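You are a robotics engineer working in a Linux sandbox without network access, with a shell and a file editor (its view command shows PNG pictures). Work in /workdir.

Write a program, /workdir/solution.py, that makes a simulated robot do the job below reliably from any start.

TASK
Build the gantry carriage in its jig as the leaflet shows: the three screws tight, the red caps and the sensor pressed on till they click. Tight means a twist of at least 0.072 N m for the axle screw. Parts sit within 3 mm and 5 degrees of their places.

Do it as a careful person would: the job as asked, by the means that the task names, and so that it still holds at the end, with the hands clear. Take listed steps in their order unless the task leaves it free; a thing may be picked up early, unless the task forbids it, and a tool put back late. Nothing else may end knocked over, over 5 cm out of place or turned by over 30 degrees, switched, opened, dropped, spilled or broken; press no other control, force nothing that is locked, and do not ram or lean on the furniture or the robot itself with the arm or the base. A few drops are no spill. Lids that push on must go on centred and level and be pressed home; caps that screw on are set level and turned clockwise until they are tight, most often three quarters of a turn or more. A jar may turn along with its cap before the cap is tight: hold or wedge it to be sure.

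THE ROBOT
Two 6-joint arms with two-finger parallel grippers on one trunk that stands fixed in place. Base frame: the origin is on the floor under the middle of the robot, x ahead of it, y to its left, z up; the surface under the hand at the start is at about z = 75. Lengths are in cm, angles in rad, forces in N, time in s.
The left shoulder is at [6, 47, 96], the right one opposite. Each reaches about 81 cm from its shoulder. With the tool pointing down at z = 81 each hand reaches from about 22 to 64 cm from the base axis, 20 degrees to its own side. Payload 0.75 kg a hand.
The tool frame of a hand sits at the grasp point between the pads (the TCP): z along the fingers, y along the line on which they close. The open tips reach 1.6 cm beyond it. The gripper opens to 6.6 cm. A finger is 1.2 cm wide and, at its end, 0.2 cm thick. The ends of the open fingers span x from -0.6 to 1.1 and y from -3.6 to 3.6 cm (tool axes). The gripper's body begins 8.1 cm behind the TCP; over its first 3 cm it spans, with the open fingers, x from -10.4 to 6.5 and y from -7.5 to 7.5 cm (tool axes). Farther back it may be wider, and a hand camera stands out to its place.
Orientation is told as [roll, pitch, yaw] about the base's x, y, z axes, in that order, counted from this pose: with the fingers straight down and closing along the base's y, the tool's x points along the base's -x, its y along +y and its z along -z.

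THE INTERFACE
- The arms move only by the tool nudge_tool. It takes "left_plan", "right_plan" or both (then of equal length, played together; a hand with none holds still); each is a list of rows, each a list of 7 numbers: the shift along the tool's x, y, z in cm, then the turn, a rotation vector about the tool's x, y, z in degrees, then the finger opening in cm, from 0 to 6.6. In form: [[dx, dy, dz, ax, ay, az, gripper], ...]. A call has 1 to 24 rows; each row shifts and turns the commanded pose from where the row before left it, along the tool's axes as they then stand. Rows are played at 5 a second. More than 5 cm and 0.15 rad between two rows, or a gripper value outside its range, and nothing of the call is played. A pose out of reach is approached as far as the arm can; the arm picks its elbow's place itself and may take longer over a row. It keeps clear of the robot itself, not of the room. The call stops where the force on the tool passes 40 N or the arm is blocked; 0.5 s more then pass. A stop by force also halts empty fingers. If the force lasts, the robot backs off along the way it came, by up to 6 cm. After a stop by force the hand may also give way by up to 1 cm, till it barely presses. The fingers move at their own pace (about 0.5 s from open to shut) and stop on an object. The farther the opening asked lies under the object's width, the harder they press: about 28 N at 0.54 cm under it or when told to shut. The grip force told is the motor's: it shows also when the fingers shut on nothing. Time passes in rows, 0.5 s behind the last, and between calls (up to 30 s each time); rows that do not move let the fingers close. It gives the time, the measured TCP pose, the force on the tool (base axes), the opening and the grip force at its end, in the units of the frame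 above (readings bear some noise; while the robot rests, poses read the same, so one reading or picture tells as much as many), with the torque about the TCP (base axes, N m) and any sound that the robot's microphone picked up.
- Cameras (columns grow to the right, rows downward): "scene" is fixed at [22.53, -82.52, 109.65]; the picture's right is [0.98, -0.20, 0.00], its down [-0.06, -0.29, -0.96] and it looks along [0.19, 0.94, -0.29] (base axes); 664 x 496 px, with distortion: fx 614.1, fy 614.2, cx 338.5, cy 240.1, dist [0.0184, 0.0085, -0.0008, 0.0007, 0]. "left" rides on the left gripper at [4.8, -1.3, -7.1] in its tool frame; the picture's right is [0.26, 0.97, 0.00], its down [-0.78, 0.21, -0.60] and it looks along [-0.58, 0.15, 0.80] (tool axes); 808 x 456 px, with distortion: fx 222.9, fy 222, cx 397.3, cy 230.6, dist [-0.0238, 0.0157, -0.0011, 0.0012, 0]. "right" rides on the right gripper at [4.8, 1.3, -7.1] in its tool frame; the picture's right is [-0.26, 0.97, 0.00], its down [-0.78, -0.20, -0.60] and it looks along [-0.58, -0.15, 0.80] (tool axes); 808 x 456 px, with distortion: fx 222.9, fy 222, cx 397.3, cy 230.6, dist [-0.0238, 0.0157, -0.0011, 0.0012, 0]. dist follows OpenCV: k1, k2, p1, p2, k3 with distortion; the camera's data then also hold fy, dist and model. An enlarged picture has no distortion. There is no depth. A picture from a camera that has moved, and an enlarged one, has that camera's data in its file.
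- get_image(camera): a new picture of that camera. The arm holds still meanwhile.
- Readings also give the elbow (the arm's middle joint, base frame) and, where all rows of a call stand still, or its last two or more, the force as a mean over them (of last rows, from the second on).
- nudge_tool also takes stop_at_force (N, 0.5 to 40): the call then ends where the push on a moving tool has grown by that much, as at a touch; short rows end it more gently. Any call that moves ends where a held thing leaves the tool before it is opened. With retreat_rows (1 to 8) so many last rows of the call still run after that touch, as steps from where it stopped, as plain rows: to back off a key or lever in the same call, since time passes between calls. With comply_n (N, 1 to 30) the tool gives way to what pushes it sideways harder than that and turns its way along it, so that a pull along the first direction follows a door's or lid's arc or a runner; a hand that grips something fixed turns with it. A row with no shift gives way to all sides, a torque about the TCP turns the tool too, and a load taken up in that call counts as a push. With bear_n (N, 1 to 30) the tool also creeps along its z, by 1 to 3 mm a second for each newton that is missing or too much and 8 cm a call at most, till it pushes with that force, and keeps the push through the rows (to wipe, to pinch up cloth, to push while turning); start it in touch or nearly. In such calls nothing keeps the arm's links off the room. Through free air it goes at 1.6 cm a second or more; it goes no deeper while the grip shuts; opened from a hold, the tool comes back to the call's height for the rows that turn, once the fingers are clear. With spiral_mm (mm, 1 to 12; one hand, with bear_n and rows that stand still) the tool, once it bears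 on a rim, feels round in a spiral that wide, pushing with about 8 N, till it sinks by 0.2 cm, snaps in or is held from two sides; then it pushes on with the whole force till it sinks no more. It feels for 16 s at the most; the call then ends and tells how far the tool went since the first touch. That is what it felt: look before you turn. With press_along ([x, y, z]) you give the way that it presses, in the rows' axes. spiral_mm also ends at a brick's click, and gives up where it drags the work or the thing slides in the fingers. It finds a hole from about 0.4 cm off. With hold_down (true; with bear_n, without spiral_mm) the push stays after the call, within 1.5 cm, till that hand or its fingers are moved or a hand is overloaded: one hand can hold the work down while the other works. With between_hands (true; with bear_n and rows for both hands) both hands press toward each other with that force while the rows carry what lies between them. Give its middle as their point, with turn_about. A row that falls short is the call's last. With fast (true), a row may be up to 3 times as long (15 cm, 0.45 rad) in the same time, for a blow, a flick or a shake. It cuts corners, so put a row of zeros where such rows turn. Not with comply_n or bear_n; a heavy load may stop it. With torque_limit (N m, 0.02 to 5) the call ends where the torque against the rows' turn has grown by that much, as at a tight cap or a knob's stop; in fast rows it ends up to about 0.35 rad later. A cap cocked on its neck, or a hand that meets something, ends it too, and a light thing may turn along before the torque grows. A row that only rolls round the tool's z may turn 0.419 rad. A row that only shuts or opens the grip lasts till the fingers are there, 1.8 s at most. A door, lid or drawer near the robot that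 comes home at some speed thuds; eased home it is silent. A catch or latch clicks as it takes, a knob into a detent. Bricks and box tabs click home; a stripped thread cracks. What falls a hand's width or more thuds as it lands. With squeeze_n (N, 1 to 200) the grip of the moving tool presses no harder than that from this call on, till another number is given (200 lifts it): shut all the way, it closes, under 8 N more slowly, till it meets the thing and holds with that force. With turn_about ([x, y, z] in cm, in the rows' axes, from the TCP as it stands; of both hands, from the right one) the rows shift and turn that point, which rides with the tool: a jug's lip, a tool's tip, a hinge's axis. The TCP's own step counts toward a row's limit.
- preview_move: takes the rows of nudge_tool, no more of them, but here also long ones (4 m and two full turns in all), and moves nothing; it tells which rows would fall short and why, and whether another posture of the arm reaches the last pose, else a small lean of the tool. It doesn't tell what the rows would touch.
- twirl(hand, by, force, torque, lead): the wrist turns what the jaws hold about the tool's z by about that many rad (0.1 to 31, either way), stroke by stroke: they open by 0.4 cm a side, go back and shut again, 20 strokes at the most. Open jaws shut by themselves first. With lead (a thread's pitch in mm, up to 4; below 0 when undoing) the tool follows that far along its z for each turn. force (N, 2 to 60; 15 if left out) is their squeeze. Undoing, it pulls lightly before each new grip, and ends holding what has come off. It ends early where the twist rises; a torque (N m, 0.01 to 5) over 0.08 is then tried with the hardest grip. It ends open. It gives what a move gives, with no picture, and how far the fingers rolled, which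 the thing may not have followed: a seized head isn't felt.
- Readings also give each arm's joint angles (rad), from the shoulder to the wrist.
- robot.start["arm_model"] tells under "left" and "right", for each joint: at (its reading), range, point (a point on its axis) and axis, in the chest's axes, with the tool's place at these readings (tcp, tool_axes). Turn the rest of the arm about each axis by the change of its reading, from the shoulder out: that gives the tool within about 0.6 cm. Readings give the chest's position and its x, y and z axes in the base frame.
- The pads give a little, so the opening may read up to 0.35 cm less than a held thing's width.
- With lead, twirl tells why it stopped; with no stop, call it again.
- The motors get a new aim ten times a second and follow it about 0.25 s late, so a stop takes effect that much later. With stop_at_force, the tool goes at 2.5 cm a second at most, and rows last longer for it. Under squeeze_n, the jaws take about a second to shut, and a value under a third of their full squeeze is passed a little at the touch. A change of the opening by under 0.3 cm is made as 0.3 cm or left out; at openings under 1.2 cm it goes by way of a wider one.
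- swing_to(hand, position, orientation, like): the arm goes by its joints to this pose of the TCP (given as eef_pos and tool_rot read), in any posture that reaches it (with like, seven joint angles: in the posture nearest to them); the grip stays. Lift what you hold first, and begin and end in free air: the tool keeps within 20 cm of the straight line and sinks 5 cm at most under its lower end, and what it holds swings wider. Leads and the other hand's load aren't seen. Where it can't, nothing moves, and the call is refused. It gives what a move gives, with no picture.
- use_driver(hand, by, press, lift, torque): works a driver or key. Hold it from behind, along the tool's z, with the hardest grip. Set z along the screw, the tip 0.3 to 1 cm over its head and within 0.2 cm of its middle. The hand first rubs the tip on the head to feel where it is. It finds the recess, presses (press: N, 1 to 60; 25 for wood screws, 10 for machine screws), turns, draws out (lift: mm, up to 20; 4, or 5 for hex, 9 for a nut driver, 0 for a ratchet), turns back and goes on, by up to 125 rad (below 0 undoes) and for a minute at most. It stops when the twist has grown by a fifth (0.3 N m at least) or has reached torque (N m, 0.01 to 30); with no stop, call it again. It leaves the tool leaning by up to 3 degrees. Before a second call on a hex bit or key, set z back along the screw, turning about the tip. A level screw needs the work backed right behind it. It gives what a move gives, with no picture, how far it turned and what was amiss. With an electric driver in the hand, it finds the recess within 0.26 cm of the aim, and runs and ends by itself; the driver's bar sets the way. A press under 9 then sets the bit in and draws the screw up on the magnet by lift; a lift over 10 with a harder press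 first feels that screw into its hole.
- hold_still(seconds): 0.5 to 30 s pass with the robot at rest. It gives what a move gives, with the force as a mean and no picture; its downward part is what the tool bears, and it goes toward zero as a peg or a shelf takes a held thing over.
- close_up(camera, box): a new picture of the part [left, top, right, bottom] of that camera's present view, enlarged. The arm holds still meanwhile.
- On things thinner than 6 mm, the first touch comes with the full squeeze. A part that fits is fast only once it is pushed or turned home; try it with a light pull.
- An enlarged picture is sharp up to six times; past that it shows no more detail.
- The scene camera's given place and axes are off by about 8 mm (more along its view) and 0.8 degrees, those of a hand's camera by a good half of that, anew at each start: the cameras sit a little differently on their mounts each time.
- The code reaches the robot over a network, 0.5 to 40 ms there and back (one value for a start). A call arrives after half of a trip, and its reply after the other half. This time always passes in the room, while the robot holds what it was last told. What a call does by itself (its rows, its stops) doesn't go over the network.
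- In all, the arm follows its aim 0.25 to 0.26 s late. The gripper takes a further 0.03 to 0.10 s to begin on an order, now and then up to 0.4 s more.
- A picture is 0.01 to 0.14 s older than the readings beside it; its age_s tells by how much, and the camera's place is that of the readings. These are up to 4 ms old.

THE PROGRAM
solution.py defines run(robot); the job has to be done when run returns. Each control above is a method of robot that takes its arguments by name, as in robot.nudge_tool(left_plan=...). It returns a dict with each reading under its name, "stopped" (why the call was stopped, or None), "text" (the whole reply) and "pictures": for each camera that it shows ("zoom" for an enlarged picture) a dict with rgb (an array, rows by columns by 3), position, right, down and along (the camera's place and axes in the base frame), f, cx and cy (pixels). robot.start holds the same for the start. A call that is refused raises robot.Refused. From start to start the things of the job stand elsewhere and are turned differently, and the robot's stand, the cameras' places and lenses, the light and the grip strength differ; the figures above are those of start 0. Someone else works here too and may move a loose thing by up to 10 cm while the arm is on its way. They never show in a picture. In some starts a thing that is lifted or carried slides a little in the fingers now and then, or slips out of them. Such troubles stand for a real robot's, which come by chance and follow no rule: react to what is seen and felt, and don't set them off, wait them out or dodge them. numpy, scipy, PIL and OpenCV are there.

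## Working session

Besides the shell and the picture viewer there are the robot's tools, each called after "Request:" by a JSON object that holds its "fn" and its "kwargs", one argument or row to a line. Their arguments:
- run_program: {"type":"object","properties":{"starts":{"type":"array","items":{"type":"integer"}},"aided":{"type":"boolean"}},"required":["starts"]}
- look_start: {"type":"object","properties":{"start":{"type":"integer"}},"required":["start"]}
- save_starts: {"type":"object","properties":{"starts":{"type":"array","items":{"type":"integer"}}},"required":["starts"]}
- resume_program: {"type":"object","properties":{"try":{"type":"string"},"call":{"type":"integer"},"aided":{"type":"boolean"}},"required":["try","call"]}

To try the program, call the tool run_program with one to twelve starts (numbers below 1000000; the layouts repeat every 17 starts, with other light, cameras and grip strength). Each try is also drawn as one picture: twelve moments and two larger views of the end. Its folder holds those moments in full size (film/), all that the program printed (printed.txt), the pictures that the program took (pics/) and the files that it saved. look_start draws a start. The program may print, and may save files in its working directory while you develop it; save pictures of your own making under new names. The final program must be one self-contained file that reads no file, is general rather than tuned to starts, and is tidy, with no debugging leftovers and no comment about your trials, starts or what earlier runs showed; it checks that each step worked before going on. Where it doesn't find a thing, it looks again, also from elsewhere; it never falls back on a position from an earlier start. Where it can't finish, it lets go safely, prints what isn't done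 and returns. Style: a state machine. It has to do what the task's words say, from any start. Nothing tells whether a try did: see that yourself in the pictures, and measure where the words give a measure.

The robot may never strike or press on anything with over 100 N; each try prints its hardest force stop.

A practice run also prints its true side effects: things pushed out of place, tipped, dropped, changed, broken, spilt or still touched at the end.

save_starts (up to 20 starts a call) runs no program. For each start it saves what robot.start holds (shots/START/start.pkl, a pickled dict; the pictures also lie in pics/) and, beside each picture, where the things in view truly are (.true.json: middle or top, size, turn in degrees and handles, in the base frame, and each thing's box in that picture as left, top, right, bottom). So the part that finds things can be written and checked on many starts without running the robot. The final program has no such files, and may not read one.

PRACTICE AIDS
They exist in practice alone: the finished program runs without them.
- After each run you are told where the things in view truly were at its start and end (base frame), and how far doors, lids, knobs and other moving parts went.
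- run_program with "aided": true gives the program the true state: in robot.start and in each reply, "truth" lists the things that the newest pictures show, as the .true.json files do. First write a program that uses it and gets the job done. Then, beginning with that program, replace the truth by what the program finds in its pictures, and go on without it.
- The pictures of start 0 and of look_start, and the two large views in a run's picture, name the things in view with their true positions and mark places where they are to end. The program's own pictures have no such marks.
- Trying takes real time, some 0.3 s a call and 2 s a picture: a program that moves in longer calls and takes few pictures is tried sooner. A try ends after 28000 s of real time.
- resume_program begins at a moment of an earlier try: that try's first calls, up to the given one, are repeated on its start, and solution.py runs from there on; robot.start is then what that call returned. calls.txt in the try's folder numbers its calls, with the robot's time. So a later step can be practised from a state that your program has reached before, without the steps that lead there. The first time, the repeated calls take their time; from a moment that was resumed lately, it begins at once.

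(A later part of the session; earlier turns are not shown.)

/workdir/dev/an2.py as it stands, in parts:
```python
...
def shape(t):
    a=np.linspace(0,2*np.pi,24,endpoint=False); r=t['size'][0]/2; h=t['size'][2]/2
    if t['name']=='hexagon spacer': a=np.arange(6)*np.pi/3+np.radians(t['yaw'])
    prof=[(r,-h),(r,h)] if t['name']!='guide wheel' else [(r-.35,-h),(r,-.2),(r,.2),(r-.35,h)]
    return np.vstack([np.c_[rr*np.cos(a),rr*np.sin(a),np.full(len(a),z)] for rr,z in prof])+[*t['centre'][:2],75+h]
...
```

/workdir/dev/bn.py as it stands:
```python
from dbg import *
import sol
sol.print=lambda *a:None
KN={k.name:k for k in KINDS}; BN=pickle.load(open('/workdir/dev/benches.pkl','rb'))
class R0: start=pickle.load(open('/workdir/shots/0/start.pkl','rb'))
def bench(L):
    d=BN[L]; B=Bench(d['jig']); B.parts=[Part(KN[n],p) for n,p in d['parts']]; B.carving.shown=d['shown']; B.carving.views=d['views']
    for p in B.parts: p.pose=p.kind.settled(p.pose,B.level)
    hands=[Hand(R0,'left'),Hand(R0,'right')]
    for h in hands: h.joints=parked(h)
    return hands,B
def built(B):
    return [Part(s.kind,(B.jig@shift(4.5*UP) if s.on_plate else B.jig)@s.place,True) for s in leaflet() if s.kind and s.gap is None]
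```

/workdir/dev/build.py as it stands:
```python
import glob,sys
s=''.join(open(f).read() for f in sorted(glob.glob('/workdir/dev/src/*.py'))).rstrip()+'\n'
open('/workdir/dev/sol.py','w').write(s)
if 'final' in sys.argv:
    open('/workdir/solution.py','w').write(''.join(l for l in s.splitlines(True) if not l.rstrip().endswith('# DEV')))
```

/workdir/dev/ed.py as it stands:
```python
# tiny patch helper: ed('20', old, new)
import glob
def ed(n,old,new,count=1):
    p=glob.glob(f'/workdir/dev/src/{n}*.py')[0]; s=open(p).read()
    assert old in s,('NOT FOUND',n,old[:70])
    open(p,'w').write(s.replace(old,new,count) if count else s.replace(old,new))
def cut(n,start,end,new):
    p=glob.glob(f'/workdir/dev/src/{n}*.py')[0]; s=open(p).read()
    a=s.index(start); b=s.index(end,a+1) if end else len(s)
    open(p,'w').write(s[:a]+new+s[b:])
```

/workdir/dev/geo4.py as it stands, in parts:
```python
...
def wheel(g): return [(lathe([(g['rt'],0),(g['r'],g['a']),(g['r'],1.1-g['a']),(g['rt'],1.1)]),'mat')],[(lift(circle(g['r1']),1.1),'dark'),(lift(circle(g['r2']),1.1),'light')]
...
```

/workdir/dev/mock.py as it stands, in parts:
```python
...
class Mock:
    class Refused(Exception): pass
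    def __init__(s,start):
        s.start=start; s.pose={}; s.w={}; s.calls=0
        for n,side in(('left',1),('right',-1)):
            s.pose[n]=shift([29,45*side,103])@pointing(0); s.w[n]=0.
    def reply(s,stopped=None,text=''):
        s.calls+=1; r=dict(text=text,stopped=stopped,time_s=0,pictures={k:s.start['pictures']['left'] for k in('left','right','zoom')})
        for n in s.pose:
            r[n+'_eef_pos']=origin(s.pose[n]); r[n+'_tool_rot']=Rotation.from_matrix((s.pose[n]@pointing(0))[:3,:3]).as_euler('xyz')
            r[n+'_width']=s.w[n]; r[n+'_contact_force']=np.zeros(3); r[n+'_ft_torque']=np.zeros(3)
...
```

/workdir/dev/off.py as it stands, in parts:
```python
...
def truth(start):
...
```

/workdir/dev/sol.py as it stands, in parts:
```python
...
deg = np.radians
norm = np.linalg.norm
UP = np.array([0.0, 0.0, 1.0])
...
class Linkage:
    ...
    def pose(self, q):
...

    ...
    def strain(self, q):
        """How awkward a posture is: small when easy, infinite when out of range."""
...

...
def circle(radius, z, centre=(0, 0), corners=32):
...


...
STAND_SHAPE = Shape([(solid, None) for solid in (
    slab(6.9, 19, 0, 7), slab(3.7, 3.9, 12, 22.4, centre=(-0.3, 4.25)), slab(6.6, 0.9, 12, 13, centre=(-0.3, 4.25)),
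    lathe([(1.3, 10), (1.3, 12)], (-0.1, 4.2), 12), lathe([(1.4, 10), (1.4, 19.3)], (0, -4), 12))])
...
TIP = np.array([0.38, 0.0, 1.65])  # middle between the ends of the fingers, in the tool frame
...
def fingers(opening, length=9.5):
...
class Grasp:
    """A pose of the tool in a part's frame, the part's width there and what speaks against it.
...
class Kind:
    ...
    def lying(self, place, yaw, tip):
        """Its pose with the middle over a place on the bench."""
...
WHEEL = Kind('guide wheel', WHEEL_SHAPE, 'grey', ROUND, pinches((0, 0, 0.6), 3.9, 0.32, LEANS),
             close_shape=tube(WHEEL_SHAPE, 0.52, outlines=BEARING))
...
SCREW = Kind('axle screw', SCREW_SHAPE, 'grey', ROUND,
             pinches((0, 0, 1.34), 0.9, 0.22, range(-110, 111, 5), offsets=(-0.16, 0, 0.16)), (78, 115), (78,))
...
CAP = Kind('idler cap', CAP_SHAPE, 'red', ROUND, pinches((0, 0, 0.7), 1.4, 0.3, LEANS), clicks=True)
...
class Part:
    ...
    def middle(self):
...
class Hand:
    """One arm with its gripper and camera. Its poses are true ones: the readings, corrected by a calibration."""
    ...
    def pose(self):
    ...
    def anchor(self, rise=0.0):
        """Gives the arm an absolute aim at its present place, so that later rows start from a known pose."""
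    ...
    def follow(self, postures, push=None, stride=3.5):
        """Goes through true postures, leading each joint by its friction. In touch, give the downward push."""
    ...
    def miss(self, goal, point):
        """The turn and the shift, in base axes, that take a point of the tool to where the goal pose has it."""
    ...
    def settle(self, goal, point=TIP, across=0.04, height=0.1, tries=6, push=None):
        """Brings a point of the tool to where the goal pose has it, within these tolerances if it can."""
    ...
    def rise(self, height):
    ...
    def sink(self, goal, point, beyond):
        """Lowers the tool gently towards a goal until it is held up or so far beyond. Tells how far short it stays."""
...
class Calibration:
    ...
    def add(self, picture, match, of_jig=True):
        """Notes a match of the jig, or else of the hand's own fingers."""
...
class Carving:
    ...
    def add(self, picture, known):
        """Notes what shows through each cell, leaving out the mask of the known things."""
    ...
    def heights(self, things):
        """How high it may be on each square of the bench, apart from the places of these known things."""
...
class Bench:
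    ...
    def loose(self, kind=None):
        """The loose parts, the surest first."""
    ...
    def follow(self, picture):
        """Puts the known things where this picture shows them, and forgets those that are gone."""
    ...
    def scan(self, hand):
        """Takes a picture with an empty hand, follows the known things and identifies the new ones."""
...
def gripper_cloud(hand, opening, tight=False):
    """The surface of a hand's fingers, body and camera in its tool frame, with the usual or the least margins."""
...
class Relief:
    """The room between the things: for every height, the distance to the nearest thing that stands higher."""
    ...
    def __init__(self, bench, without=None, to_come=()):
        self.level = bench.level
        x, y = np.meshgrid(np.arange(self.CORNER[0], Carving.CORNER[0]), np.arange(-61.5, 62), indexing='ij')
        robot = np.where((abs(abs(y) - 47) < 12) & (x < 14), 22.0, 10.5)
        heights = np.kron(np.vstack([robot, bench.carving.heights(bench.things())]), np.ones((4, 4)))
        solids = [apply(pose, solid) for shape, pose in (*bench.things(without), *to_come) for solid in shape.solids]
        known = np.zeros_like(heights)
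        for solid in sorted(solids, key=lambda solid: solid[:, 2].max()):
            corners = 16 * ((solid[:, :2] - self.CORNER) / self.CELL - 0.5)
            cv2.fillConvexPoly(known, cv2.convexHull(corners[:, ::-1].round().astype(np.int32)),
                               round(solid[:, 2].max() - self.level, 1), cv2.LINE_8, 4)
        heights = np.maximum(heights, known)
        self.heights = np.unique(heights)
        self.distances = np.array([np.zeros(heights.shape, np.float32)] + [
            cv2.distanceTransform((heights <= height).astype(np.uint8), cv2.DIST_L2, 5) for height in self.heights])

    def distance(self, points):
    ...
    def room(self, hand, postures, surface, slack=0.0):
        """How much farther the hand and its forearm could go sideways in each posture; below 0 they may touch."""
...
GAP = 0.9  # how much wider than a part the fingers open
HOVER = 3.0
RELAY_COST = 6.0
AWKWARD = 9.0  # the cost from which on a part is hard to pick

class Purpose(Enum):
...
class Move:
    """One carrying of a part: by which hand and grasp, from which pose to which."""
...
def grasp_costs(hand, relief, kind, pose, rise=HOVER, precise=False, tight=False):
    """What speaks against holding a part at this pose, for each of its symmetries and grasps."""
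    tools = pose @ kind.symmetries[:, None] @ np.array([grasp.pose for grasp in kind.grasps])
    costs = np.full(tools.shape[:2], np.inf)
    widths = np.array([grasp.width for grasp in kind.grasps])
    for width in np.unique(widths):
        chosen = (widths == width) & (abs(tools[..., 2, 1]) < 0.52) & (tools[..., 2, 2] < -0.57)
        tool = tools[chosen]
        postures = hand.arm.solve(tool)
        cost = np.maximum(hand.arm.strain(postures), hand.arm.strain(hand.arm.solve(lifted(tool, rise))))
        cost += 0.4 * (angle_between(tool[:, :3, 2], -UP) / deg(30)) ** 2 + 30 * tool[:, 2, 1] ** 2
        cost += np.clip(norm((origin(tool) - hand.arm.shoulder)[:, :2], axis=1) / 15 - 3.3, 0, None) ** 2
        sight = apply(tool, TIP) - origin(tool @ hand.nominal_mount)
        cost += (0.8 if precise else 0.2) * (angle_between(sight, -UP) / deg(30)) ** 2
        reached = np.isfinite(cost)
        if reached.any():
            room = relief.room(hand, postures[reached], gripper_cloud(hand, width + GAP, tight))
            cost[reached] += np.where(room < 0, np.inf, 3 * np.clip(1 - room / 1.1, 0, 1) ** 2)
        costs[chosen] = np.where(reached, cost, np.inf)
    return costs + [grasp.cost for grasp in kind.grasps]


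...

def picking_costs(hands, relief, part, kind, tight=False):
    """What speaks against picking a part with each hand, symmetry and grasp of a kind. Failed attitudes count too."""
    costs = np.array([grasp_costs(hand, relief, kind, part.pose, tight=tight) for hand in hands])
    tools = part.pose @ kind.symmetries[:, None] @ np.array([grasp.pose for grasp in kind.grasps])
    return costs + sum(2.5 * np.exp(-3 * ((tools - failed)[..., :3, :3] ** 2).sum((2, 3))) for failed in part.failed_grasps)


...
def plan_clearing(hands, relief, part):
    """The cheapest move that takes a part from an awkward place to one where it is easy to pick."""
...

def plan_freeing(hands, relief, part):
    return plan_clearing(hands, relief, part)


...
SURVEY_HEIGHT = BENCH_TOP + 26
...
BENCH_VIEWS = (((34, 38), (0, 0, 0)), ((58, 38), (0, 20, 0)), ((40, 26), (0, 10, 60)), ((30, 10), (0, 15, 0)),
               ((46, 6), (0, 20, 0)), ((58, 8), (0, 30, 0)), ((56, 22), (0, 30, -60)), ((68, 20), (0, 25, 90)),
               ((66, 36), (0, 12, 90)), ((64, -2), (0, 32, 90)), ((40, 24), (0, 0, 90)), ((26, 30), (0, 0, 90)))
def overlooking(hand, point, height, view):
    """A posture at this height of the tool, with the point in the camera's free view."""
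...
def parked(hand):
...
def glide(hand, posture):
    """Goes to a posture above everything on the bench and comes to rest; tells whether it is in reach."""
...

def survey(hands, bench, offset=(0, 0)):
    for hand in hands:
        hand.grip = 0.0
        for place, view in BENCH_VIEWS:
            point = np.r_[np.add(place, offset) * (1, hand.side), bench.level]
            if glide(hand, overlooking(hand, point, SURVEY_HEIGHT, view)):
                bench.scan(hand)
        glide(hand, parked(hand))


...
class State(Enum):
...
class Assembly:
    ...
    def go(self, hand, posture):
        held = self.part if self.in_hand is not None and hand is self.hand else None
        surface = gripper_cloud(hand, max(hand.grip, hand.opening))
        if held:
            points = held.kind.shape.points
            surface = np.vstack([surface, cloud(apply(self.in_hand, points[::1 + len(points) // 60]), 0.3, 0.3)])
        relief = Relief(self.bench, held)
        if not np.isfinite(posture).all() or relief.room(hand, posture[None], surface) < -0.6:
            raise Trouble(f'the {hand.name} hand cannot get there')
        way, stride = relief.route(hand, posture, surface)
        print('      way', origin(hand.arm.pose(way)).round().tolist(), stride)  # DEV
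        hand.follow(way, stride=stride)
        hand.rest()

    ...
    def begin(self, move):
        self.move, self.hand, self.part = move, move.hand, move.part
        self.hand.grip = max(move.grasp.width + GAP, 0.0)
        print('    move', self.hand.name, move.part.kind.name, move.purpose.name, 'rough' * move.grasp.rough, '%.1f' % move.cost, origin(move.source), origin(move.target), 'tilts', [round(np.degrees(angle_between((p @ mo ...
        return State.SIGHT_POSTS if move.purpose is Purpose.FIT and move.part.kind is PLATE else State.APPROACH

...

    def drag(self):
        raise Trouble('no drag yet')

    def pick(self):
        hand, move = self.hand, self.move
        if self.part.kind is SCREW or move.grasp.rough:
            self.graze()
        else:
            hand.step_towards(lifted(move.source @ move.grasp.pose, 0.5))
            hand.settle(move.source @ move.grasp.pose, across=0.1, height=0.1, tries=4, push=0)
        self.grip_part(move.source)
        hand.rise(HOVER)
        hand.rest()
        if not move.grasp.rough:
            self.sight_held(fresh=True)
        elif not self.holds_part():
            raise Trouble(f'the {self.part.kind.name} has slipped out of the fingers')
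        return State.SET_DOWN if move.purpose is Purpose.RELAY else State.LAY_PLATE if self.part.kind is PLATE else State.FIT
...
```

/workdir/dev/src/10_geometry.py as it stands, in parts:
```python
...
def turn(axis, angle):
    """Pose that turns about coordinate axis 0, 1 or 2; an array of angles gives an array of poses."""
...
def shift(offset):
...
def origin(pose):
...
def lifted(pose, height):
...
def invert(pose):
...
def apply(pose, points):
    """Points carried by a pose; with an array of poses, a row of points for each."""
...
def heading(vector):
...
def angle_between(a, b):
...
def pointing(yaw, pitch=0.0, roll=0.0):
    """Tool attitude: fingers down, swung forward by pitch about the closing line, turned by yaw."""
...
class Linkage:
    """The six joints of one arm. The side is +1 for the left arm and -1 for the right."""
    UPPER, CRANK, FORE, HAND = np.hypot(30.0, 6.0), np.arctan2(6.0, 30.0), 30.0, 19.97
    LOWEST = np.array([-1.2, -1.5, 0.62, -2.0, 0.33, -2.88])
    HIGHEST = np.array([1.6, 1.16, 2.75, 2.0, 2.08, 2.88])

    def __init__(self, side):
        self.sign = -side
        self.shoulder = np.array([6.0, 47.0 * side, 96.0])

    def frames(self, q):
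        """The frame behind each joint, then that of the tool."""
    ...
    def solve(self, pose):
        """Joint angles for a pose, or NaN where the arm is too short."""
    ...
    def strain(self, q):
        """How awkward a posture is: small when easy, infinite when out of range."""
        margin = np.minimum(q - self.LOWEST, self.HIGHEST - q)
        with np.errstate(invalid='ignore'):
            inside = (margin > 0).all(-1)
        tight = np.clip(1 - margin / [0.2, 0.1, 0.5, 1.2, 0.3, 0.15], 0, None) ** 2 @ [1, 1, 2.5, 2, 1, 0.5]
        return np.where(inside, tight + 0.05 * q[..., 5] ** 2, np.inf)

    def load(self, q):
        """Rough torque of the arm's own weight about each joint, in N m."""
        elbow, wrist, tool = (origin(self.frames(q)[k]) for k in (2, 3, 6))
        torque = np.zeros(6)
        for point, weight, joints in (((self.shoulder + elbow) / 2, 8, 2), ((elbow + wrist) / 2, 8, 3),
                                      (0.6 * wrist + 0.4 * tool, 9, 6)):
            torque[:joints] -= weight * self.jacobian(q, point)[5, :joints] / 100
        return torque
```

```bash
cd /workdir/dev; python3 -c "
import pickle
s=pickle.load(open('/workdir/shots/0/start.pkl','rb'))
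m=s['arm_model']['right']
for k in ('at','range','point','axis'): print(k,m[k])
"; grep -l "reach" ../runs/*/printed.txt | head -20; grep -h "reach" ../runs/*/printed.txt | cut -c1-260 | head -20; grep -n "preview" *.py | head
```

```text
at [0.906, 0.29182, 0.0, 1.23185, -0.00017, 1.64201, 0.90076]
range [[-3.05433, 3.05433], [-1.81514, 1.22173], [0.0, 0.0], [0.03491, 3.10669], [-3.05433, 3.05433], [-1.8326, 2.19911], [-3.05433, 3.05433]]
point [[6.0, -47.0, -4.81], [6.0, -47.0, 0.0], [6.0, -47.0, 0.0], [14.84, -35.72, 27.02], [27.17, -19.99, 27.96], [33.33, -12.13, 28.43], [33.17, -12.33, 17.96]]
axis [[0.0, 0.0, 1.0], [-0.7871, 0.6169, 0.0], [0.0, 0.0, 0.0], [-0.7871, 0.6169, 0.0], [0.6162, 0.7862, 0.0471], [-0.787, 0.6169, -0.0002], [-0.0147, -0.0191, -0.9997]]
../runs/004_start0/printed.txt
../runs/008_start0/printed.txt
../runs/012_start20/printed.txt
0.04251742362976074 dict_keys(['stopped', 'text', 'every row is in reach', 'pictures']) every row is in reach
0.07493996620178223 dict_keys(['stopped', 'text', 'left hand would fall short', 'pictures']) left hand would fall short: row 1 (row 1: the arm is stretched; short by 49.6 cm and 0.0 rad; no clear posture reaches the last pose from here)
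every row is in reach
21.45 83 1.1 right hand would fall short: row 1 (row 1: the arm would meet the robot's body; short by 0.8 cm and 0.0 rad; no clear posture reaches the last pose from here)
21.45 76.5 1.1 right hand would fall short: row 1 (row 1: the arm would meet the robot's body; short by 4.5 cm and 0.0 rad; no clear posture reaches the last pose from here)
24 76.5 1.1 right hand would fall short: row 1 (row 1: the arm would meet the robot's body; short by 0.9 cm and 0.0 rad; no clear posture reaches the last pose from here; it does with the tool turned by [-0.227, 0.122, 0.0] rad about the base axes)
21.45 76.5 0 every row is in reach
24 76.5 0 every row is in reach
27 76.5 0 every row is in reach
21.45 76.5 3.0 every row is in reach
dict_keys(['stopped', 'text', 'every row is in reach', 'truth', 'pictures'])
right hand out of reach, approached as far as the arm can: row 1 (row 1: the arm would meet the robot's body; short by 3.2 cm and 0.0 rad)
```

```bash
cd /workdir/dev; cat > p11.py <<'E'
from ed import *
ed('70',"chosen = (widths == width) & (abs(tools[..., 2, 1]) < 0.52) & (tools[..., 2, 2] < -0.57)","rolls = tools[..., 2, 1] * (1 if width > 0 else 0.3)  # shut fingers need not be level\n        chosen = (widths == width) & (abs(rolls) < 0.52) & (tools[..., 2, 2] < -0.57)")
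ed('70',"30 * tool[:, 2, 1] ** 2","30 * rolls[chosen] ** 2")
ed('70',"AWKWARD = 9.0","DRAG_COST = 10.0\nAWKWARD = 9.0")
cut('70','def plan_freeing',None,'''def dragging_grasps(part, direction):
    """Ways to set the shut fingertips on the mat behind a part, or on top of a wheel."""
    points = apply(part.pose, part.kind.shape.points)
    if part.kind is WHEEL:
        contact = np.r_[(part.middle + 0.75 * direction)[:2], points[:, 2].max()]
    else:
        contact = np.r_[(part.middle + (((points - part.middle) @ direction).min() - 0.8) * direction)[:2], points[:, 2].min()]
    yaws, leans, spins = deg(np.mgrid[-120:121:8, 0:55:6, 0:360:30]).reshape(3, -1)
    attitudes = pointing(yaws, leans) @ turn(2, spins)
    lowest = apply(attitudes, fingers(0, 0.02).points - TIP)[..., 2].min(1)
    poses = invert(part.pose) @ shift(contact + np.outer(0.1 - lowest, UP)) @ attitudes @ shift(-TIP)
    edgewise = (attitudes[:, :3, 0] @ direction) ** 2 * (part.kind is not WHEEL)
    return [Grasp(pose, -GAP, 2 * cost, rough=True) for pose, cost in zip(poses, edgewise)]


def plan_dragging(hands, relief, part):
    """The cheapest way to drag a part that cannot be gripped where it lies towards a place where it can."""
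    moves = [Move(hands[0], part, None, part.pose, part.pose, Purpose.DRAG, np.inf)]
    upright, foot = part.kind if len(part.kind.tips) == 1 else CAP, np.r_[part.middle[:2], relief.level]
    for direction in circle(1, 0, corners=16):
        kind = replace(part.kind, folds=1, grasps=dragging_grasps(part, direction))
        costs = picking_costs(hands, relief, part, kind, tight=True)[:, 0]
        best = costs.min(0).argsort()[:60]
        kind.grasps, costs = [kind.grasps[g] for g in best], costs[:, best]
        for length in range(1, 7):
            target, place = shift(length * direction) @ part.pose, foot + length * direction
            if relief.distance(place + 0.2 * UP) < part.kind.radius:
                break
            costs = np.maximum(costs, [grasp_costs(hand, relief, kind, target, tight=True)[0] for hand in hands])
            onward = min(grasp_costs(hand, relief, upright, shift(place)).min() for hand in hands)
            h, g = np.unravel_index(costs.argmin(), costs.shape)
            if length >= 3:
                moves.append(Move(hands[h], part, kind.grasps[g], part.pose, target, Purpose.DRAG,
                                  DRAG_COST + costs.min() + min(onward, 30 - length) + 0.2 * length))
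    return min(moves, key=lambda move: move.cost)


def plan_freeing(hands, relief, part):
    """Carries a part from an awkward place if that can be done, else drags it."""
    move = plan_clearing(hands, relief, part)
    return move if move.cost < 2 * DRAG_COST else min(move, plan_dragging(hands, relief, part), key=lambda move: move.cost)


''')
ed('90',"self.hand.grip = max(move.grasp.width + GAP, 0.0)","self.hand.grip = move.grasp.width + GAP")
cut('90','    def drag(','    def pick','''    def drag(self):
        """Drags the part over the mat with the shut fingertips, and looks where it has got to."""
        hand, move = self.hand, self.move
        tool, way = move.source @ move.grasp.pose, origin(move.target - move.source) * (1, 1, 0)
        hand.settle(lifted(tool, 0.4), across=0.12, height=0.2, tries=3)
        felt = hand.sink(tool, TIP, 0.8)
        print('    felt %.2f' % felt, 10 * hand.miss(tool, TIP)[3:])  # DEV
        hand.follow(hand.arm.solve(shift(np.linspace(way / 20, way, 20)) @ lifted(tool, felt)), push=3 if self.part.kind is WHEEL else 1)
        print('    dragged', 10 * hand.miss(shift(way) @ tool, TIP)[3:], hand.force)  # DEV
        hand.rise(HOVER)
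        self.part.pose = move.target
        self.go(hand, parked(hand))
        self.bench.parts.remove(self.part)
        survey([hand], self.bench, near=self.part.middle)
        return State.NEXT_STEP

''')
cut('80','def survey(',None,'''def survey(hands, bench, offset=(0, 0), near=None):
    """Scans the whole bench, or only what lies near a point. The hands begin and end parked."""
    for hand in hands:
        hand.grip = 0.0
        for place, view in BENCH_VIEWS:
            point = np.r_[np.add(place, offset) * (1, hand.side), bench.level]
            if (near is None or norm(point - near) < 20) and glide(hand, overlooking(hand, point, SURVEY_HEIGHT, view)):
                bench.scan(hand)
        glide(hand, parked(hand))


''')
E
python3 p11.py && python3 build.py; cat > t43.py <<'E'
from bn import *
for a in sys.argv[1:]:
    L,*xy=a.split(':'); hands,B=bench(int(L))
    if L=='3': B.parts=[p for p in B.parts if not(p.kind is SCREW and p.middle[0]>58)]
    for c in xy:
        x,y=map(float,c.split(',')); s=min(B.loose(),key=lambda p:norm(p.middle[:2]-[x,y])); r=Relief(B,s); t0=time.time()
        m0=plan_clearing(hands,r,s); t1=time.time(); m=plan_dragging(hands,r,s); h=m.hand
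        print('L',L,s.kind.name,s.middle,'clear %.1f drag %.1f'%(m0.cost,m.cost),'%.0fs %.0fs'%(t1-t0,time.time()-t1))
        if m.grasp:
            T=m.source@m.grasp.pose; q=h.arm.solve(T)
            print('   ',h.name,'way',origin(m.target-m.source),'z',T[:3,2],'y',T[:3,1],'q',q,'room',r.room(h,q[None],gripper_cloud(h,0,True)))
            for yaw in (range(0,360,45) if s.kind is SCREW else [0]):
                p=Part(s.kind,s.kind.lying(np.r_[apply(m.target,s.kind.middle)[:2],B.level],deg(yaw),s.kind.tips[0])); print('%.1f/%.1f'%(picking_costs(hands,r,p,p.kind).min(),plan_clearing(hands,r,p).cost),end=' ')
            print()
E
python3 t43.py 3:61,-7 16:62,-3.5 6:62,0; python3 - <<'E'
import pickle,glob,numpy as np
np.set_printoptions(precision=1,suppress=True,linewidth=200)
C=[]
for f in sorted(glob.glob('/workdir/runs/0[45][09]_*/data.pkl')):
    L=pickle.load(open(f,'rb'))['pics']
    for h in('left','right'):
        q=[p for p in L if p['hand']==h]
        if q and q[-1]['cal'].any(): C.append(q[-1]['cal'])
C=np.array(C); print(len(C),np.degrees(C[:,:6]).mean(0),np.degrees(C[:,:6]).std(0),np.degrees(C[:,1]))
E
```

```text
L 3 guide wheel [61.22 -7.27 75.55] clear inf drag inf 1s 1s
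L 16 axle screw [63.2  -3.53 75.39] clear inf drag inf 1s 1s
L 6 axle screw [61.89 -0.37 75.42] clear 14.7 drag 21.1 1s 1s
    right way [-3.54  3.54  0.  ] z [ 0.63  0.39 -0.67] y [-0.53  0.85  0.  ] q [ 0.71  1.16  0.83 -0.35  0.33  0.43] room [3.82]
inf/6.1 inf/5.0 inf/5.1 3.1/6.7 inf/5.9 6.4/5.0 inf/5.2 4.1/6.8 
38 [-0.1 -0.2  0.2  0.3  0.1 -0.1] [0.8 0.7 0.5 2.3 1.2 2.6] [-0.4 -0.4 -0.6 -0.5  1.1  0.5 -0.3 -0.8 -0.5 -0.5 -0.1  0.2 -0.7 -0.4 -0.7 -1.2 -0.8 -1.2  0.  -0.8 -0.4 -0.4 -0.1 -0.5 -1.  -0.9  0.3  0.4  2.4  1.1  0.4 -0.  -0.3 -0.5 -0.7 -1.1 -0.5  0.3]
```

```bash
cd /workdir; cat > solution.py <<'E'
import sys; sys.path.insert(0,'/workdir/dev')
from sol import *
from builtins import print
def run(robot):
    h=Hand(robot,'right'); h.anchor(); np.set_printoptions(precision=3,suppress=True)
    def preview(q):
        steps=h.arm.steps(np.linspace(h.aim,q,20))
        r=robot.preview_move(right_plan=[[*s[3:].tolist(),*np.degrees(s[:3]).tolist(),6.6] for s in steps])
        print(q,origin(h.arm.pose(q)).round(1),r['text'][:150].replace('\n',' '))
    for q1 in (1.17,1.19,1.2,1.21,1.22,1.24,1.28): preview(np.array([0.7,q1,0.8,0,0.5,0]))
    for q2 in (0.55,0.5,0.45,0.4,0.3,0.25): preview(np.array([0.7,1.15,q2,0,0.7,0]))
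    for q4 in (0.25,0.15,0.05): preview(np.array([0.7,1.15,0.9,0,q4,0]))
    # free-air trials towards the limits, on the open side of the bench
    for q in ([-0.1,0.8,0.8,0,0.5,0],[-0.1,1.19,0.55,0,0.4,0],[-0.1,1.205,0.5,0,0.4,0],[-0.1,1.19,0.4,0,0.3,0],[-0.1,1.19,0.3,0,0.2,0],[-0.1,1.19,0.6,0.5,0.15,0]):
        try: h.follow([np.array(q)]); print('went',q,h.joints,h.reply['right_joint angles'])
        except Trouble as e: print('trouble',q,e,h.reply['text'][-200:])
E
cd dev; cat > t44.py <<'E'
from bn import *
for a in sys.argv[1:]:
    L,c=a.split(':'); hands,B=bench(int(L))
    if L=='3': B.parts=[p for p in B.parts if not(p.kind is SCREW and p.middle[0]>58)]
    x,y=map(float,c.split(',')); s=min(B.loose(),key=lambda p:norm(p.middle[:2]-[x,y])); r=Relief(B,s); h=hands[1]
    st=B.fittings[STAND_SHAPE]; print(origin(st),s.middle)
    for d in circle(1,0,corners=16):
        G=dragging_grasps(s,d); T=s.pose@np.array([g.pose for g in G]); q=h.arm.solve(T); ok=np.isfinite(h.arm.strain(q)); ok2=ok&np.isfinite(h.arm.strain(h.arm.solve(lifted(T,3))))
        room=r.room(h,q[ok2],gripper_cloud(h,0,True)) if ok2.any() else np.array([-9])
        print(d[:2],ok.sum(),ok2.sum(),(room>0).sum(),'%.2f'%room.max())
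E
python3 t44.py 3:61,-7 16:62,-3.5
```

```text
[ 56.62 -19.11  75.  ] [61.22 -7.27 75.55]
[1. 0.] 386 385 0 -0.18
[0.92 0.38] 379 379 0 -0.18
[0.71 0.71] 380 380 0 -0.18
[0.38 0.92] 384 384 0 -0.18
[0. 1.] 390 388 0 -0.18
[-0.38  0.92] 423 421 0 -0.18
[-0.71  0.71] 471 464 2 0.32
[-0.92  0.38] 515 503 4 0.07
[-1.  0.] 545 536 0 -0.18
[-0.92 -0.38] 554 550 0 -0.16
[-0.71 -0.71] 555 551 0 -0.18
[-0.38 -0.92] 545 537 0 -0.18
[-0. -1.] 519 510 0 -0.18
[ 0.38 -0.92] 476 471 0 -0.18
[ 0.71 -0.71] 430 425 0 -0.18
[ 0.92 -0.38] 401 399 0 -0.18
[ 56.86 -19.07  75.  ] [63.2  -3.53 75.39]
[1. 0.] 186 185 2 0.07
[0.92 0.38] 207 205 1 0.07
[0.71 0.71] 203 202 0 -0.18
[0.38 0.92] 175 174 0 -0.18
[0. 1.] 118 117 0 -0.18
[-0.38  0.92] 95 95 0 -0.18
[-0.71  0.71] 64 62 0 -0.18
[-0.92  0.38] 12 12 0 -0.18
[-1.  0.] 0 0 0 -9.00
[-0.92 -0.38] 0 0 0 -9.00
[-0.71 -0.71] 0 0 0 -9.00
[-0.38 -0.92] 0 0 0 -9.00
[-0. -1.] 19 17 0 -0.18
[ 0.38 -0.92] 44 44 1 0.07
[ 0.71 -0.71] 92 92 1 0.32
[ 0.92 -0.38] 137 137 2 0.57
```

Request:
{"fn": "run_program", "kwargs": {
  "starts": [0]
}}

```text
start 0: the program ran to its end; ended at 13 s after 23 calls; force stops 0; side effects: gc carton is still touched; picture: runs/052_start0/film.png
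truly, at the start (base frame, cm): round spacer middle [55.0, -5.9, 75.5], turned -25.0 degrees; round spacer middle [23.6, 1.4, 75.5], turned 62.0 degrees; hexagon spacer middle [45.6, 23.1, 75.5], turned 127.0 degrees; round spacer middle [52.0, 10.8, 75.5], turned 9.0 degrees; round spacer middle [37.6, 21.7, 75.5], turned -128.0 degrees; hexagon spacer middle [37.7, 13.6, 75.5], turned -111.0 degrees; guide wheel middle [56.5, -0.2, 75.5], turned 72.0 degrees; guide wheel middle [54.5, 32.7, 75.5], turned 161.0 degrees; guide wheel middle [34.5, 42.1, 75.5], turned 52.0 degrees; tool plate middle [28.4, 22.1, 76.6], turned -91.0 degrees; belt idler middle [32.5, -26.4, 75.7], turned -123.0 degrees; belt idler middle [36.9, -11.9, 75.7], turned 161.0 degrees; axle screw middle [49.8, -12.3, 75.3], turned -17.0 degrees; axle screw middle [31.9, -10.8, 75.3], turned 104.0 degrees; axle screw middle [27.5, -23.8, 75.3], turned -41.0 degrees; idler cap middle [46.5, 17.0, 75.5], turned 5.0 degrees
truly, at the end (base frame, cm): round spacer middle [23.6, 1.4, 75.5], turned 62.0 degrees; hexagon spacer middle [45.6, 23.1, 75.5], turned 127.0 degrees; round spacer middle [52.0, 10.8, 75.5], turned 9.0 degrees; round spacer middle [37.6, 21.7, 75.5], turned -128.0 degrees; hexagon spacer middle [37.7, 13.6, 75.5], turned -111.0 degrees; guide wheel middle [56.5, -0.2, 75.5], turned 72.0 degrees; guide wheel middle [54.5, 32.7, 75.5], turned 161.0 degrees; guide wheel middle [34.5, 42.1, 75.5], turned 52.0 degrees; tool plate middle [28.4, 22.1, 76.6], turned -91.0 degrees; belt idler middle [32.5, -26.4, 75.7], turned -123.0 degrees; belt idler middle [36.9, -11.9, 75.7], turned 161.0 degrees; axle screw middle [31.9, -10.8, 75.3], turned 104.0 degrees; axle screw middle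 [27.5, -23.8, 75.3], turned -41.0 degrees; idler cap middle [46.5, 17.0, 75.5], turned 5.0 degrees; idler cap middle [35.0, -35.3, 75.5], turned 151.0 degrees; home sensor middle [26.7, 7.2, 75.8], turned -54.0 degrees
[0.7  1.17 0.8  0.   0.5  0.  ] [59.6 -1.9 74.9] every row is in reach
[0.7  1.19 0.8  0.   0.5  0.  ] [59.2 -2.2 73.5] every row is in reach
[0.7 1.2 0.8 0.  0.5 0. ] [59.1 -2.3 72.8] every row is in reach
[0.7  1.21 0.8  0.   0.5  0.  ] [58.9 -2.5 72.1] every row is in reach
[0.7  1.22 0.8  0.   0.5  0.  ] [58.7 -2.6 71.4] every row is in reach
[0.7  1.24 0.8  0.   0.5  0.  ] [58.3 -2.9 70. ] right hand would fall short: row 19 (row 19: joint 2 at its end (1 is at the shoulder); short by 0.5 cm and 0.0 rad; no clear posture reaches the last
[0.7  1.28 0.8  0.   0.5  0.  ] [57.5 -3.7 67.3] right hand would fall short: row 19 (row 19: joint 2 at its end (1 is at the shoulder); short by 2.1 cm and 0.035 rad; no clear posture reaches the la
[0.7  1.15 0.55 0.   0.7  0.  ] [61.9  0.1 84.2] every row is in reach
[0.7  1.15 0.5  0.   0.7  0.  ] [62.6  0.6 86.4] every row is in reach
[0.7  1.15 0.45 0.   0.7  0.  ] [63.1  1.1 88.6] every row is in reach
[0.7  1.15 0.4  0.   0.7  0.  ] [63.6  1.6 90.9] every row is in reach
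[0.7  1.15 0.3  0.   0.7  0.  ] [64.4  2.2 95.5] every row is in reach
[0.7  1.15 0.25 0.   0.7  0.  ] [64.6  2.4 97.8] every row is in reach
[0.7  1.15 0.9  0.   0.25 0.  ] [60.6 -1.  75.6] every row is in reach
[0.7  1.15 0.9  0.   0.15 0.  ] [61.5 -0.2 77.2] every row is in reach
[0.7  1.15 0.9  0.   0.05 0.  ] [62.4  0.5 78.9] every row is in reach
went [-0.1, 0.8, 0.8, 0, 0.5, 0] [-0.103  0.805  0.801 -0.001  0.499 -0.002] [-0.103, 0.806, 0.0, 0.799, 0.0, 0.499, -0.003]
went [-0.1, 1.19, 0.55, 0, 0.4, 0] [-0.1    1.171  0.581  0.005  0.393  0.004] [-0.101, 1.175, 0.0, 0.576, 0.007, 0.396, 0.0]
went [-0.1, 1.205, 0.5, 0, 0.4, 0] [-0.101  1.208  0.501 -0.015  0.407  0.   ] [-0.101, 1.211, 0.0, 0.494, -0.016, 0.412, 0.0]
went [-0.1, 1.19, 0.4, 0, 0.3, 0] [-0.1    1.151  0.474  0.022  0.264 -0.018] [-0.099, 1.152, 0.0, 0.471, 0.017, 0.265, -0.014]
went [-0.1, 1.19, 0.3, 0, 0.2, 0] [-0.098  1.14   0.409 -0.007  0.143  0.01 ] [-0.098, 1.141, 0.0, 0.408, -0.007, 0.141, 0.009]
went [-0.1, 1.19, 0.6, 0.5, 0.15, 0] [-0.098  1.187  0.607  0.527  0.132 -0.024] [-0.098, 1.19, 0.0, 0.604, 0.527, 0.134, -0.024]
```

```bash
cd /workdir/dev; cat > p12.py <<'E'
from ed import *
cut('10','    LOWEST = ','    def __init__','''    LOWEST, HIGHEST = np.array([[-1.2, -1.5, 0.45, -2.0, 0.17, -2.88], [1.6, 1.195, 2.75, 2.0, 2.08, 2.88]])
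    EASY_RANGE = np.array([[-1.0, -1.4, 1.12, -0.8, 0.63, -2.73], [1.4, 1.06, 2.25, 0.8, 1.78, 2.73]])

''')
cut('10','        margin = np.minimum(q','    def load','''        with np.errstate(invalid='ignore'):
            inside = ((self.LOWEST < q) & (q < self.HIGHEST)).all(-1)
        tight = (q - np.clip(q, *self.EASY_RANGE)) ** 2 @ [25, 100, 10, 1.4, 11, 22]
        return np.where(inside, tight + 0.05 * q[..., 5] ** 2, np.inf)

''')
E
python3 p12.py; python3 build.py; python3 t44.py 3:61,-7 16:62,-3.5 | awk '$(NF-1)>0'; python3 t43.py 3:61,-7 16:62,-3.5 6:62,0; python3 t32.py
```

```text
[0.38 0.92] 505 503 1 0.07
[0. 1.] 534 529 3 0.32
[-0.38  0.92] 566 559 7 0.57
[-0.71  0.71] 611 603 6 0.32
[-0.92  0.38] 635 627 6 0.34
[-1.  0.] 659 653 1 0.09
[1. 0.] 300 297 5 0.57
[0.92 0.38] 313 310 2 0.07
[-0. -1.] 122 118 1 0.07
[ 0.38 -0.92] 157 156 2 1.07
[ 0.71 -0.71] 191 190 4 0.82
[ 0.92 -0.38] 263 262 4 0.82
L 3 guide wheel [61.22 -7.27 75.55] clear inf drag 45.0 1s 1s
    right way [-2.12  2.12  0.  ] z [ 0.8  -0.11 -0.59] y [0.14 0.99 0.  ] q [ 0.85  1.15  0.87 -1.11  0.85  1.65] room [0.32]
inf/inf 
L 16 axle screw [63.2  -3.53 75.39] clear inf drag inf 1s 1s
L 6 axle screw [61.89 -0.37 75.42] clear 11.8 drag 20.7 1s 1s
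    right way [-4.24  4.24  0.  ] z [ 0.57  0.48 -0.67] y [-0.64  0.77 -0.  ] q [ 0.67  1.15  0.85  0.07  0.3  -0.08] room [3.62]
inf/5.2 inf/4.4 inf/4.1 2.7/6.3 3.9/5.1 inf/4.4 inf/4.2 3.1/6.3 
L0 [39.  1.] 2s 
   axle screw [ 41. -15.] inf -> inf
L1 [39. -4.] 3s 
   axle screw [ 41. -31.] inf -> 10.5 right lean 15 gcost 2.1 w 1.8 room 0.20 to [ 29. -24.]
L2 [39.  1.] 3s 
   home sensor [58.  3.] inf -> 6.7 left lean 36 gcost 1.7 w 3.2 room 1.07 to [39. 25.]
   axle screw [ 41. -14.] inf -> 11.3 right lean 18 gcost 4.3 w 1.8 room 0.19 to [ 34. -20.]
L3 [44.  6.] 5s 
   round spacer [56. -5.] inf -> 5.4 right lean 42 gcost 0.0 w 1.6 room 0.17 to [ 26. -18.]
   idler cap [ 51. -10.] inf -> 3.1 right lean 12 gcost 0.0 w 1.4 room 0.17 to [ 26. -26.]
   guide wheel [61. -7.] inf -> inf
   axle screw [ 61. -10.] inf -> inf
L4 [44.  6.] 4s 
   idler cap [58.  1.] inf -> 3.8 left lean 39 gcost 0.0 w 1.4 room 1.12 to [48. 28.]
   axle screw [45. -5.] inf -> 3.1 right lean 18 gcost 0.0 w 1.8 room 0.20 to [ 30. -34.]
L5 [44. 11.] 3s 
   home sensor [ 51. -17.] inf -> 5.5 right lean 24 gcost 1.7 w 3.2 room 0.41 to [ 26. -23.]
   home sensor [ 48. -18.] inf -> 2.7 right lean 9 gcost 0.0 w 1.6 room 0.19 to [ 31. -28.]
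L6 [45. -4.] 2s 
   axle screw [62. -0.] inf -> 11.8 left lean 46 gcost 0.8 w 1.8 room 3.27 to [25. 23.]
L7 [39.  1.] 3s 
   axle screw [ 60. -26.] inf -> 2.0 right lean 24 gcost 0.0 w 1.8 room 0.92 to [ 30. -31.]
L8 [45. -5.] 2s 
   round spacer [ 65. -16.] inf -> 4.4 right lean 30 gcost 0.0 w 1.6 room 0.32 to [ 26. -18.]
L9 [39. -9.] 4s 
   axle screw [48. -3.] inf -> 5.8 left lean 26 gcost 0.0 w 1.8 room 0.71 to [49. 33.]
   axle screw [ 40. -25.] inf -> 3.8 right lean 12 gcost 0.8 w 1.8 room 0.44 to [ 25. -26.]
   axle screw [ 48. -25.] inf -> 4.4 right lean 24 gcost 0.8 w 1.8 room 0.20 to [ 25. -26.]
L10 [39. -9.] 5s 
   axle screw [ 32. -10.] inf -> 4.2 right lean 15 gcost 0.0 w 1.8 room 0.46 to [26. -2.]
   axle screw [ 52. -18.] inf -> 5.1 right lean 36 gcost 0.8 w 1.8 room 0.22 to [ 26. -31.]
   axle screw [ 53. -18.] inf -> 1.8 right lean 6 gcost 0.0 w 1.8 room 0.51 to [25. -3.]
   belt idler [ 58. -33.] inf -> 3.8 right lean 10 gcost 0.0 w 2.4 room 0.32 to [26. -3.]
L11 [44.  6.] 1s 
L12 [40. -4.] 3s 
   axle screw [ 41. -31.] inf -> 11.0 right lean 12 gcost 2.1 w 1.8 room 0.20 to [27. -6.]
L13 [45. -5.] 1s 
L14 [39.  1.] 1s 
L15 [39. -4.] 1s 
L16 [45.  6.] 2s 
   axle screw [63. -4.] inf -> inf
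```

```bash
cd /workdir/dev; cat t39.py; python3 -c "
from off import truth
for L in (3,16,6): print([(t['name'],t['centre'],t.get('turn')) for t in truth(L) if t['centre'][0]>58])"
```

```text
from bn import *
for L,xy in((3,(61,-7)),(16,(62,-4))):
  hands,B=bench(L); p=min(B.loose(),key=lambda p:norm(p.middle[:2]-xy)); G=rough_grasps(p); h=hands[1]
  T=p.pose@np.array([g.pose for g in G]); q=h.arm.solve(T); ok=np.isfinite(h.arm.strain(q)+h.arm.strain(h.arm.solve(lifted(T,3))))
  st=B.fittings[STAND_SHAPE]; out=[]
  for k in np.flatnonzero(ok):
    c=gripper_cloud(h,G[k].width+GAP); P=apply(T[k],c[:,:3])
    if P[:,2].min()<B.level: continue
    P=apply(invert(st),P); d=np.min([(P@pl[:,:3].T+pl[:,3]).max(1) for pl in STAND_SHAPE.planes],0)-np.where(c[:,3]>1,3,0)
    out.append((round(d.min(),2),c[d.argmin(),:3],G[k].width,round(G[k].cost,1),np.degrees([T[k][2,1],heading(T[k][:3,2]),angle_between(T[k][:3,2],-UP)]).round(),q[k]))
  out.sort(key=lambda o:-o[0]); [print(*o) for o in out[:5]]
[('hexagon spacer', [63.4, 15.4, 75.5], None), ('hexagon spacer', [61.6, 26.5, 75.5], None), ('guide wheel', [61.3, -7.3, 75.5], None), ('guide wheel', [60.2, 34.4, 75.5], None), ('guide wheel', [60.3, 10.2, 75.5], None), ('belt idler', [60.7, 2.8, 75.7], None)]
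[('axle screw', [62.8, -3.7, 75.3], None)]
[('hexagon spacer', [60.8, 8.9, 75.5], None), ('guide wheel', [62.4, 15.7, 75.5], None), ('axle screw', [59.2, -13.1, 75.3], None), ('axle screw', [61.6, -0.4, 75.3], None)]
```

```bash
cd /workdir/dev; cat > t45.py <<'E'
from bn import *
hands,B=bench(16); p=min(B.loose(),key=lambda p:norm(p.middle[:2]-(62,-4))); h=hands[1]; st=B.fittings[STAND_SHAPE]
p.pose=shift(np.r_[62.8,-3.7,p.middle[2]]-p.middle)@p.pose
def best(name,contact,opening,rollmax,n=3):
    yaws,leans,spins=deg(np.mgrid[-20:90:3,30:64:2,0:360:5]).reshape(3,-1)
    A=pointing(yaws,leans)@turn(2,spins); A=A[abs(A[:,2,1])<rollmax]
    low=apply(A,fingers(opening,0.02).points-TIP)[...,2].min(1)
    T=shift(contact-np.outer(low,UP))@A@shift(-TIP); q=h.arm.solve(T); ok=np.isfinite(h.arm.strain(q)); T,q=T[ok],q[ok]
    if not len(T): return print(name,'unreachable')
    c=gripper_cloud(h,opening); out=[]
    for t,qq in zip(T,q):
        P=apply(t,c[:,:3])
        if P[c[:,4]>0.5,2].min()<B.level+0.3: continue
        P=apply(invert(st),P); d=np.min([(P@pl[:,:3].T+pl[:,3]).max(1) for pl in STAND_SHAPE.planes],0)-np.where(c[:,3]>1,3,0)
        out.append((round(d.min(),2),c[d.argmin(),:3],np.degrees([np.arcsin(t[2,1]),heading(t[:3,2]),angle_between(t[:3,2],-UP)]).round(),t[:3,0],qq))
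    out.sort(key=lambda o:-o[0]); print(name); [print('   ',*o) for o in out[:n]]
m=np.r_[p.middle[:2],B.level]
best('grasp',m,1.7,0.22); best('grasp roll',m,1.7,0.45); best('top',m+[-0.2,0,0.6],0,0.75)
for a in (60,90,120,150,210,240): best('sweep %d'%a,m-1.3*np.array([np.cos(deg(a)),np.sin(deg(a)),0]),0,0.75,1)
E
python3 t45.py
```

```text
grasp
    0.0 [ 2.5 -5.  -8.1] [-10.  13.  44.] [-0.62 -0.41 -0.67] [ 0.76  1.19  0.72 -0.64  0.63  0.68]
    0.0 [ 2.37 -3.85 -7.05] [-10.  16.  42.] [-0.62 -0.45 -0.65] [ 0.74  1.19  0.71 -0.53  0.63  0.53]
    -0.05 [ 2.37 -3.85 -7.05] [-10.  16.  44.] [-0.6  -0.44 -0.67] [ 0.75  1.17  0.77 -0.61  0.58  0.61]
grasp roll
    0.58 [ 2.37 -3.85 -7.05] [-25.  10.  48.] [-0.44 -0.66 -0.61] [ 0.78  1.19  0.76 -0.82  0.62  0.54]
    0.55 [ 2.37 -3.85 -7.05] [-26.  10.  50.] [-0.42 -0.66 -0.63] [ 0.79  1.18  0.8  -0.92  0.59  0.64]
    0.51 [ 2.37 -3.85 -7.05] [-22.  10.  48.] [-0.48 -0.59 -0.64] [ 0.78  1.19  0.76 -0.82  0.62  0.63]
top
    1.32 [ 5.76  0.4  -6.25] [-35.   7.  54.] [-0.33 -0.75 -0.57] [ 0.81  1.18  0.83 -1.1   0.62  0.67]
    1.28 [ 7.2   0.78 -8.26] [-34.   7.  52.] [-0.35 -0.75 -0.56] [ 0.81  1.19  0.8  -1.    0.63  0.58]
    1.23 [ 2.5 -5.  -8.1] [-30.   7.  52.] [-0.39 -0.7  -0.6 ] [ 0.81  1.19  0.8  -1.    0.63  0.67]
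sweep 60
    0.75 [ 2.37 -3.   -7.05] [-29.   4.  48.] [-0.47 -0.68 -0.57] [ 0.8   1.19  0.78 -0.89  0.69  0.6 ]
sweep 90
    0.55 [ 2.37 -3.   -7.05] [-30.   4.  52.] [-0.43 -0.67 -0.6 ] [ 0.8   1.19  0.81 -1.04  0.66  0.73]
sweep 120
    0.39 [ 2.37 -3.   -7.05] [-30.   7.  52.] [-0.39 -0.7  -0.6 ] [ 0.78  1.19  0.81 -1.02  0.6   0.68]
sweep 150
    0.16 [ 2.5 -5.  -8.1] [-23.  13.  50.] [-0.43 -0.61 -0.66] [ 0.75  1.18  0.81 -0.88  0.52  0.65]
sweep 210
    0.16 [ 7.2   0.78 -8.26] [-23.  19.  50.] [-0.36 -0.65 -0.66] [ 0.74  1.19  0.8  -0.79  0.44  0.49]
sweep 240
    0.28 [ 2.5 -5.  -8.1] [-18.  22.  46.] [-0.43 -0.63 -0.65] [ 0.73  1.19  0.75 -0.55  0.49  0.3 ]
```

```bash
cd /workdir/dev; cat > p13.py <<'E'
from ed import *
ed('65','''        self.distances = np.array([np.zeros(heights.shape, np.float32)] + [
            cv2.distanceTransform((heights <= height).astype(np.uint8), cv2.DIST_L2, 5) for height in self.heights])
''','''        self.distances = np.full((len(self.heights) + 1,) + heights.shape, -3, np.float32)
        for distances, height in zip(self.distances[1:], self.heights):
            outside, inside = (cv2.distanceTransform(side.astype(np.uint8), cv2.DIST_L2, 5)
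                               for side in (heights <= height, heights > height))
            distances[:] = outside - np.clip(inside - 1, 0, 3)
''')
ed('70',"cost[reached] += np.where(room < 0, np.inf, 3 * np.clip(1 - room / 1.1, 0, 1) ** 2)",
 "cost[reached] += np.where(room < -BRUSH * tight, np.inf, 3 * np.clip(1 - room / 1.1, 0, 1) ** 2 - 25 * room * (room < 0))")
ed('70',"HOVER = 3.0\n","HOVER = 3.0\nBRUSH = 0.45  # how much room may be lacking where there is no other way\n")
cut('70','def dragging_grasps','def plan_dragging','''def dragging_grasps(hand, part, direction):
    """Ways to set the shut fingertips on the mat behind a part, or on top of a wheel."""
    points = apply(part.pose, part.kind.shape.points)
    if part.kind is WHEEL:
        contact = np.r_[(part.middle + 0.75 * direction)[:2], points[:, 2].max()]
    else:
        contact = np.r_[(part.middle + (((points - part.middle) @ direction).min() - 0.8) * direction)[:2], points[:, 2].min()]
    swings, leans, spins = deg(np.mgrid[-48:49:4, 0:55:3, 0:360:8]).reshape(3, -1)
    attitudes = pointing(heading(contact - hand.arm.shoulder) + swings, leans) @ turn(2, spins)
    lowest = apply(attitudes, fingers(0, 0.02).points - TIP)[..., 2].min(1)
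    tools = shift(contact + np.outer(0.1 - lowest, UP)) @ attitudes @ shift(-TIP)
    edgewise = (attitudes[:, :3, 0] @ direction) ** 2 * (part.kind is not WHEEL)
    return [Grasp(pose, -GAP, 2 * cost, rough=True) for pose, cost in zip(invert(part.pose) @ tools, edgewise)]


''')
cut('70','def plan_dragging','def plan_freeing','''def plan_dragging(hands, relief, part):
    """The cheapest way to drag a part that cannot be gripped where it lies towards a place where it can."""
    moves = [Move(hands[0], part, None, part.pose, part.pose, Purpose.DRAG, np.inf)]
    upright, foot = part.kind if len(part.kind.tips) == 1 else CAP, np.r_[part.middle[:2], relief.level]
    for hand, direction in itertools.product(hands, circle(1, 0, corners=16)):
        kind = replace(part.kind, folds=1, grasps=dragging_grasps(hand, part, direction))
        costs = picking_costs([hand], relief, part, kind, tight=True)[0, 0]
        best = costs.argsort()[:200]
        kind.grasps, costs = [kind.grasps[g] for g in best], costs[best]
        for length in range(1, 7):
            target, place = shift(length * direction) @ part.pose, foot + length * direction
            costs = np.maximum(costs, grasp_costs(hand, relief, kind, target, tight=True)[0])
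            if relief.distance(place + 0.2 * UP) < part.kind.radius or not np.isfinite(costs.min()):
                break
            onward = min(grasp_costs(other, relief, upright, shift(place), tight=True).min() for other in hands)
            moves.append(Move(hand, part, kind.grasps[costs.argmin()], part.pose, target, Purpose.DRAG,
                              DRAG_COST + costs.min() + min(onward, 30 - length) + (length - 4.5) ** 2 / 3))
    return min(moves, key=lambda move: move.cost)


''')
ed('90','surface) < -0.6:','surface) < -1.0:')
E
python3 p13.py; python3 build.py; sed -i "s/if L=='3': B.parts=.*/if L=='3': B.parts=[p for p in B.parts if not(p.kind is SCREW and p.middle[0]>58 or norm(p.middle[:2]-(56,-5))<2)]/" t43.py; python3 t43.py 3:61,-7 16:62,-3.5 6:62,0
```

```text
L 3 guide wheel [61.22 -7.27 75.55] clear inf drag 21.5 1s 4s
    right way [-4.24  4.24  0.  ] z [ 0.7  -0.09 -0.71] y [-0.18 -0.98 -0.05] q [ 0.82  1.16  0.79 -0.85  0.88 -1.66] room [0.07]
5.5/4.4 
L 16 axle screw [63.2  -3.53 75.39] clear inf drag 37.2 1s 3s
    right way [-3.54  3.54  0.  ] z [ 0.76  0.16 -0.63] y [-0.5   0.76 -0.41] q [ 0.75  1.19  0.81 -0.93  0.52  0.66] room [-0.43]
inf/10.1 inf/7.6 inf/11.9 6.3/9.5 inf/9.9 inf/7.7 inf/11.8 inf/9.7 
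L 6 axle screw [61.89 -0.37 75.42] clear 11.8 drag 20.0 1s 3s
    right way [-3.54  3.54  0.  ] z [ 0.55  0.5  -0.67] y [-0.68  0.73  0.  ] q [ 0.66  1.15  0.84  0.22  0.31 -0.26] room [3.77]
inf/6.1 inf/5.0 inf/5.1 3.1/6.7 4.9/5.9 6.4/5.0 inf/5.2 4.1/6.8 
```

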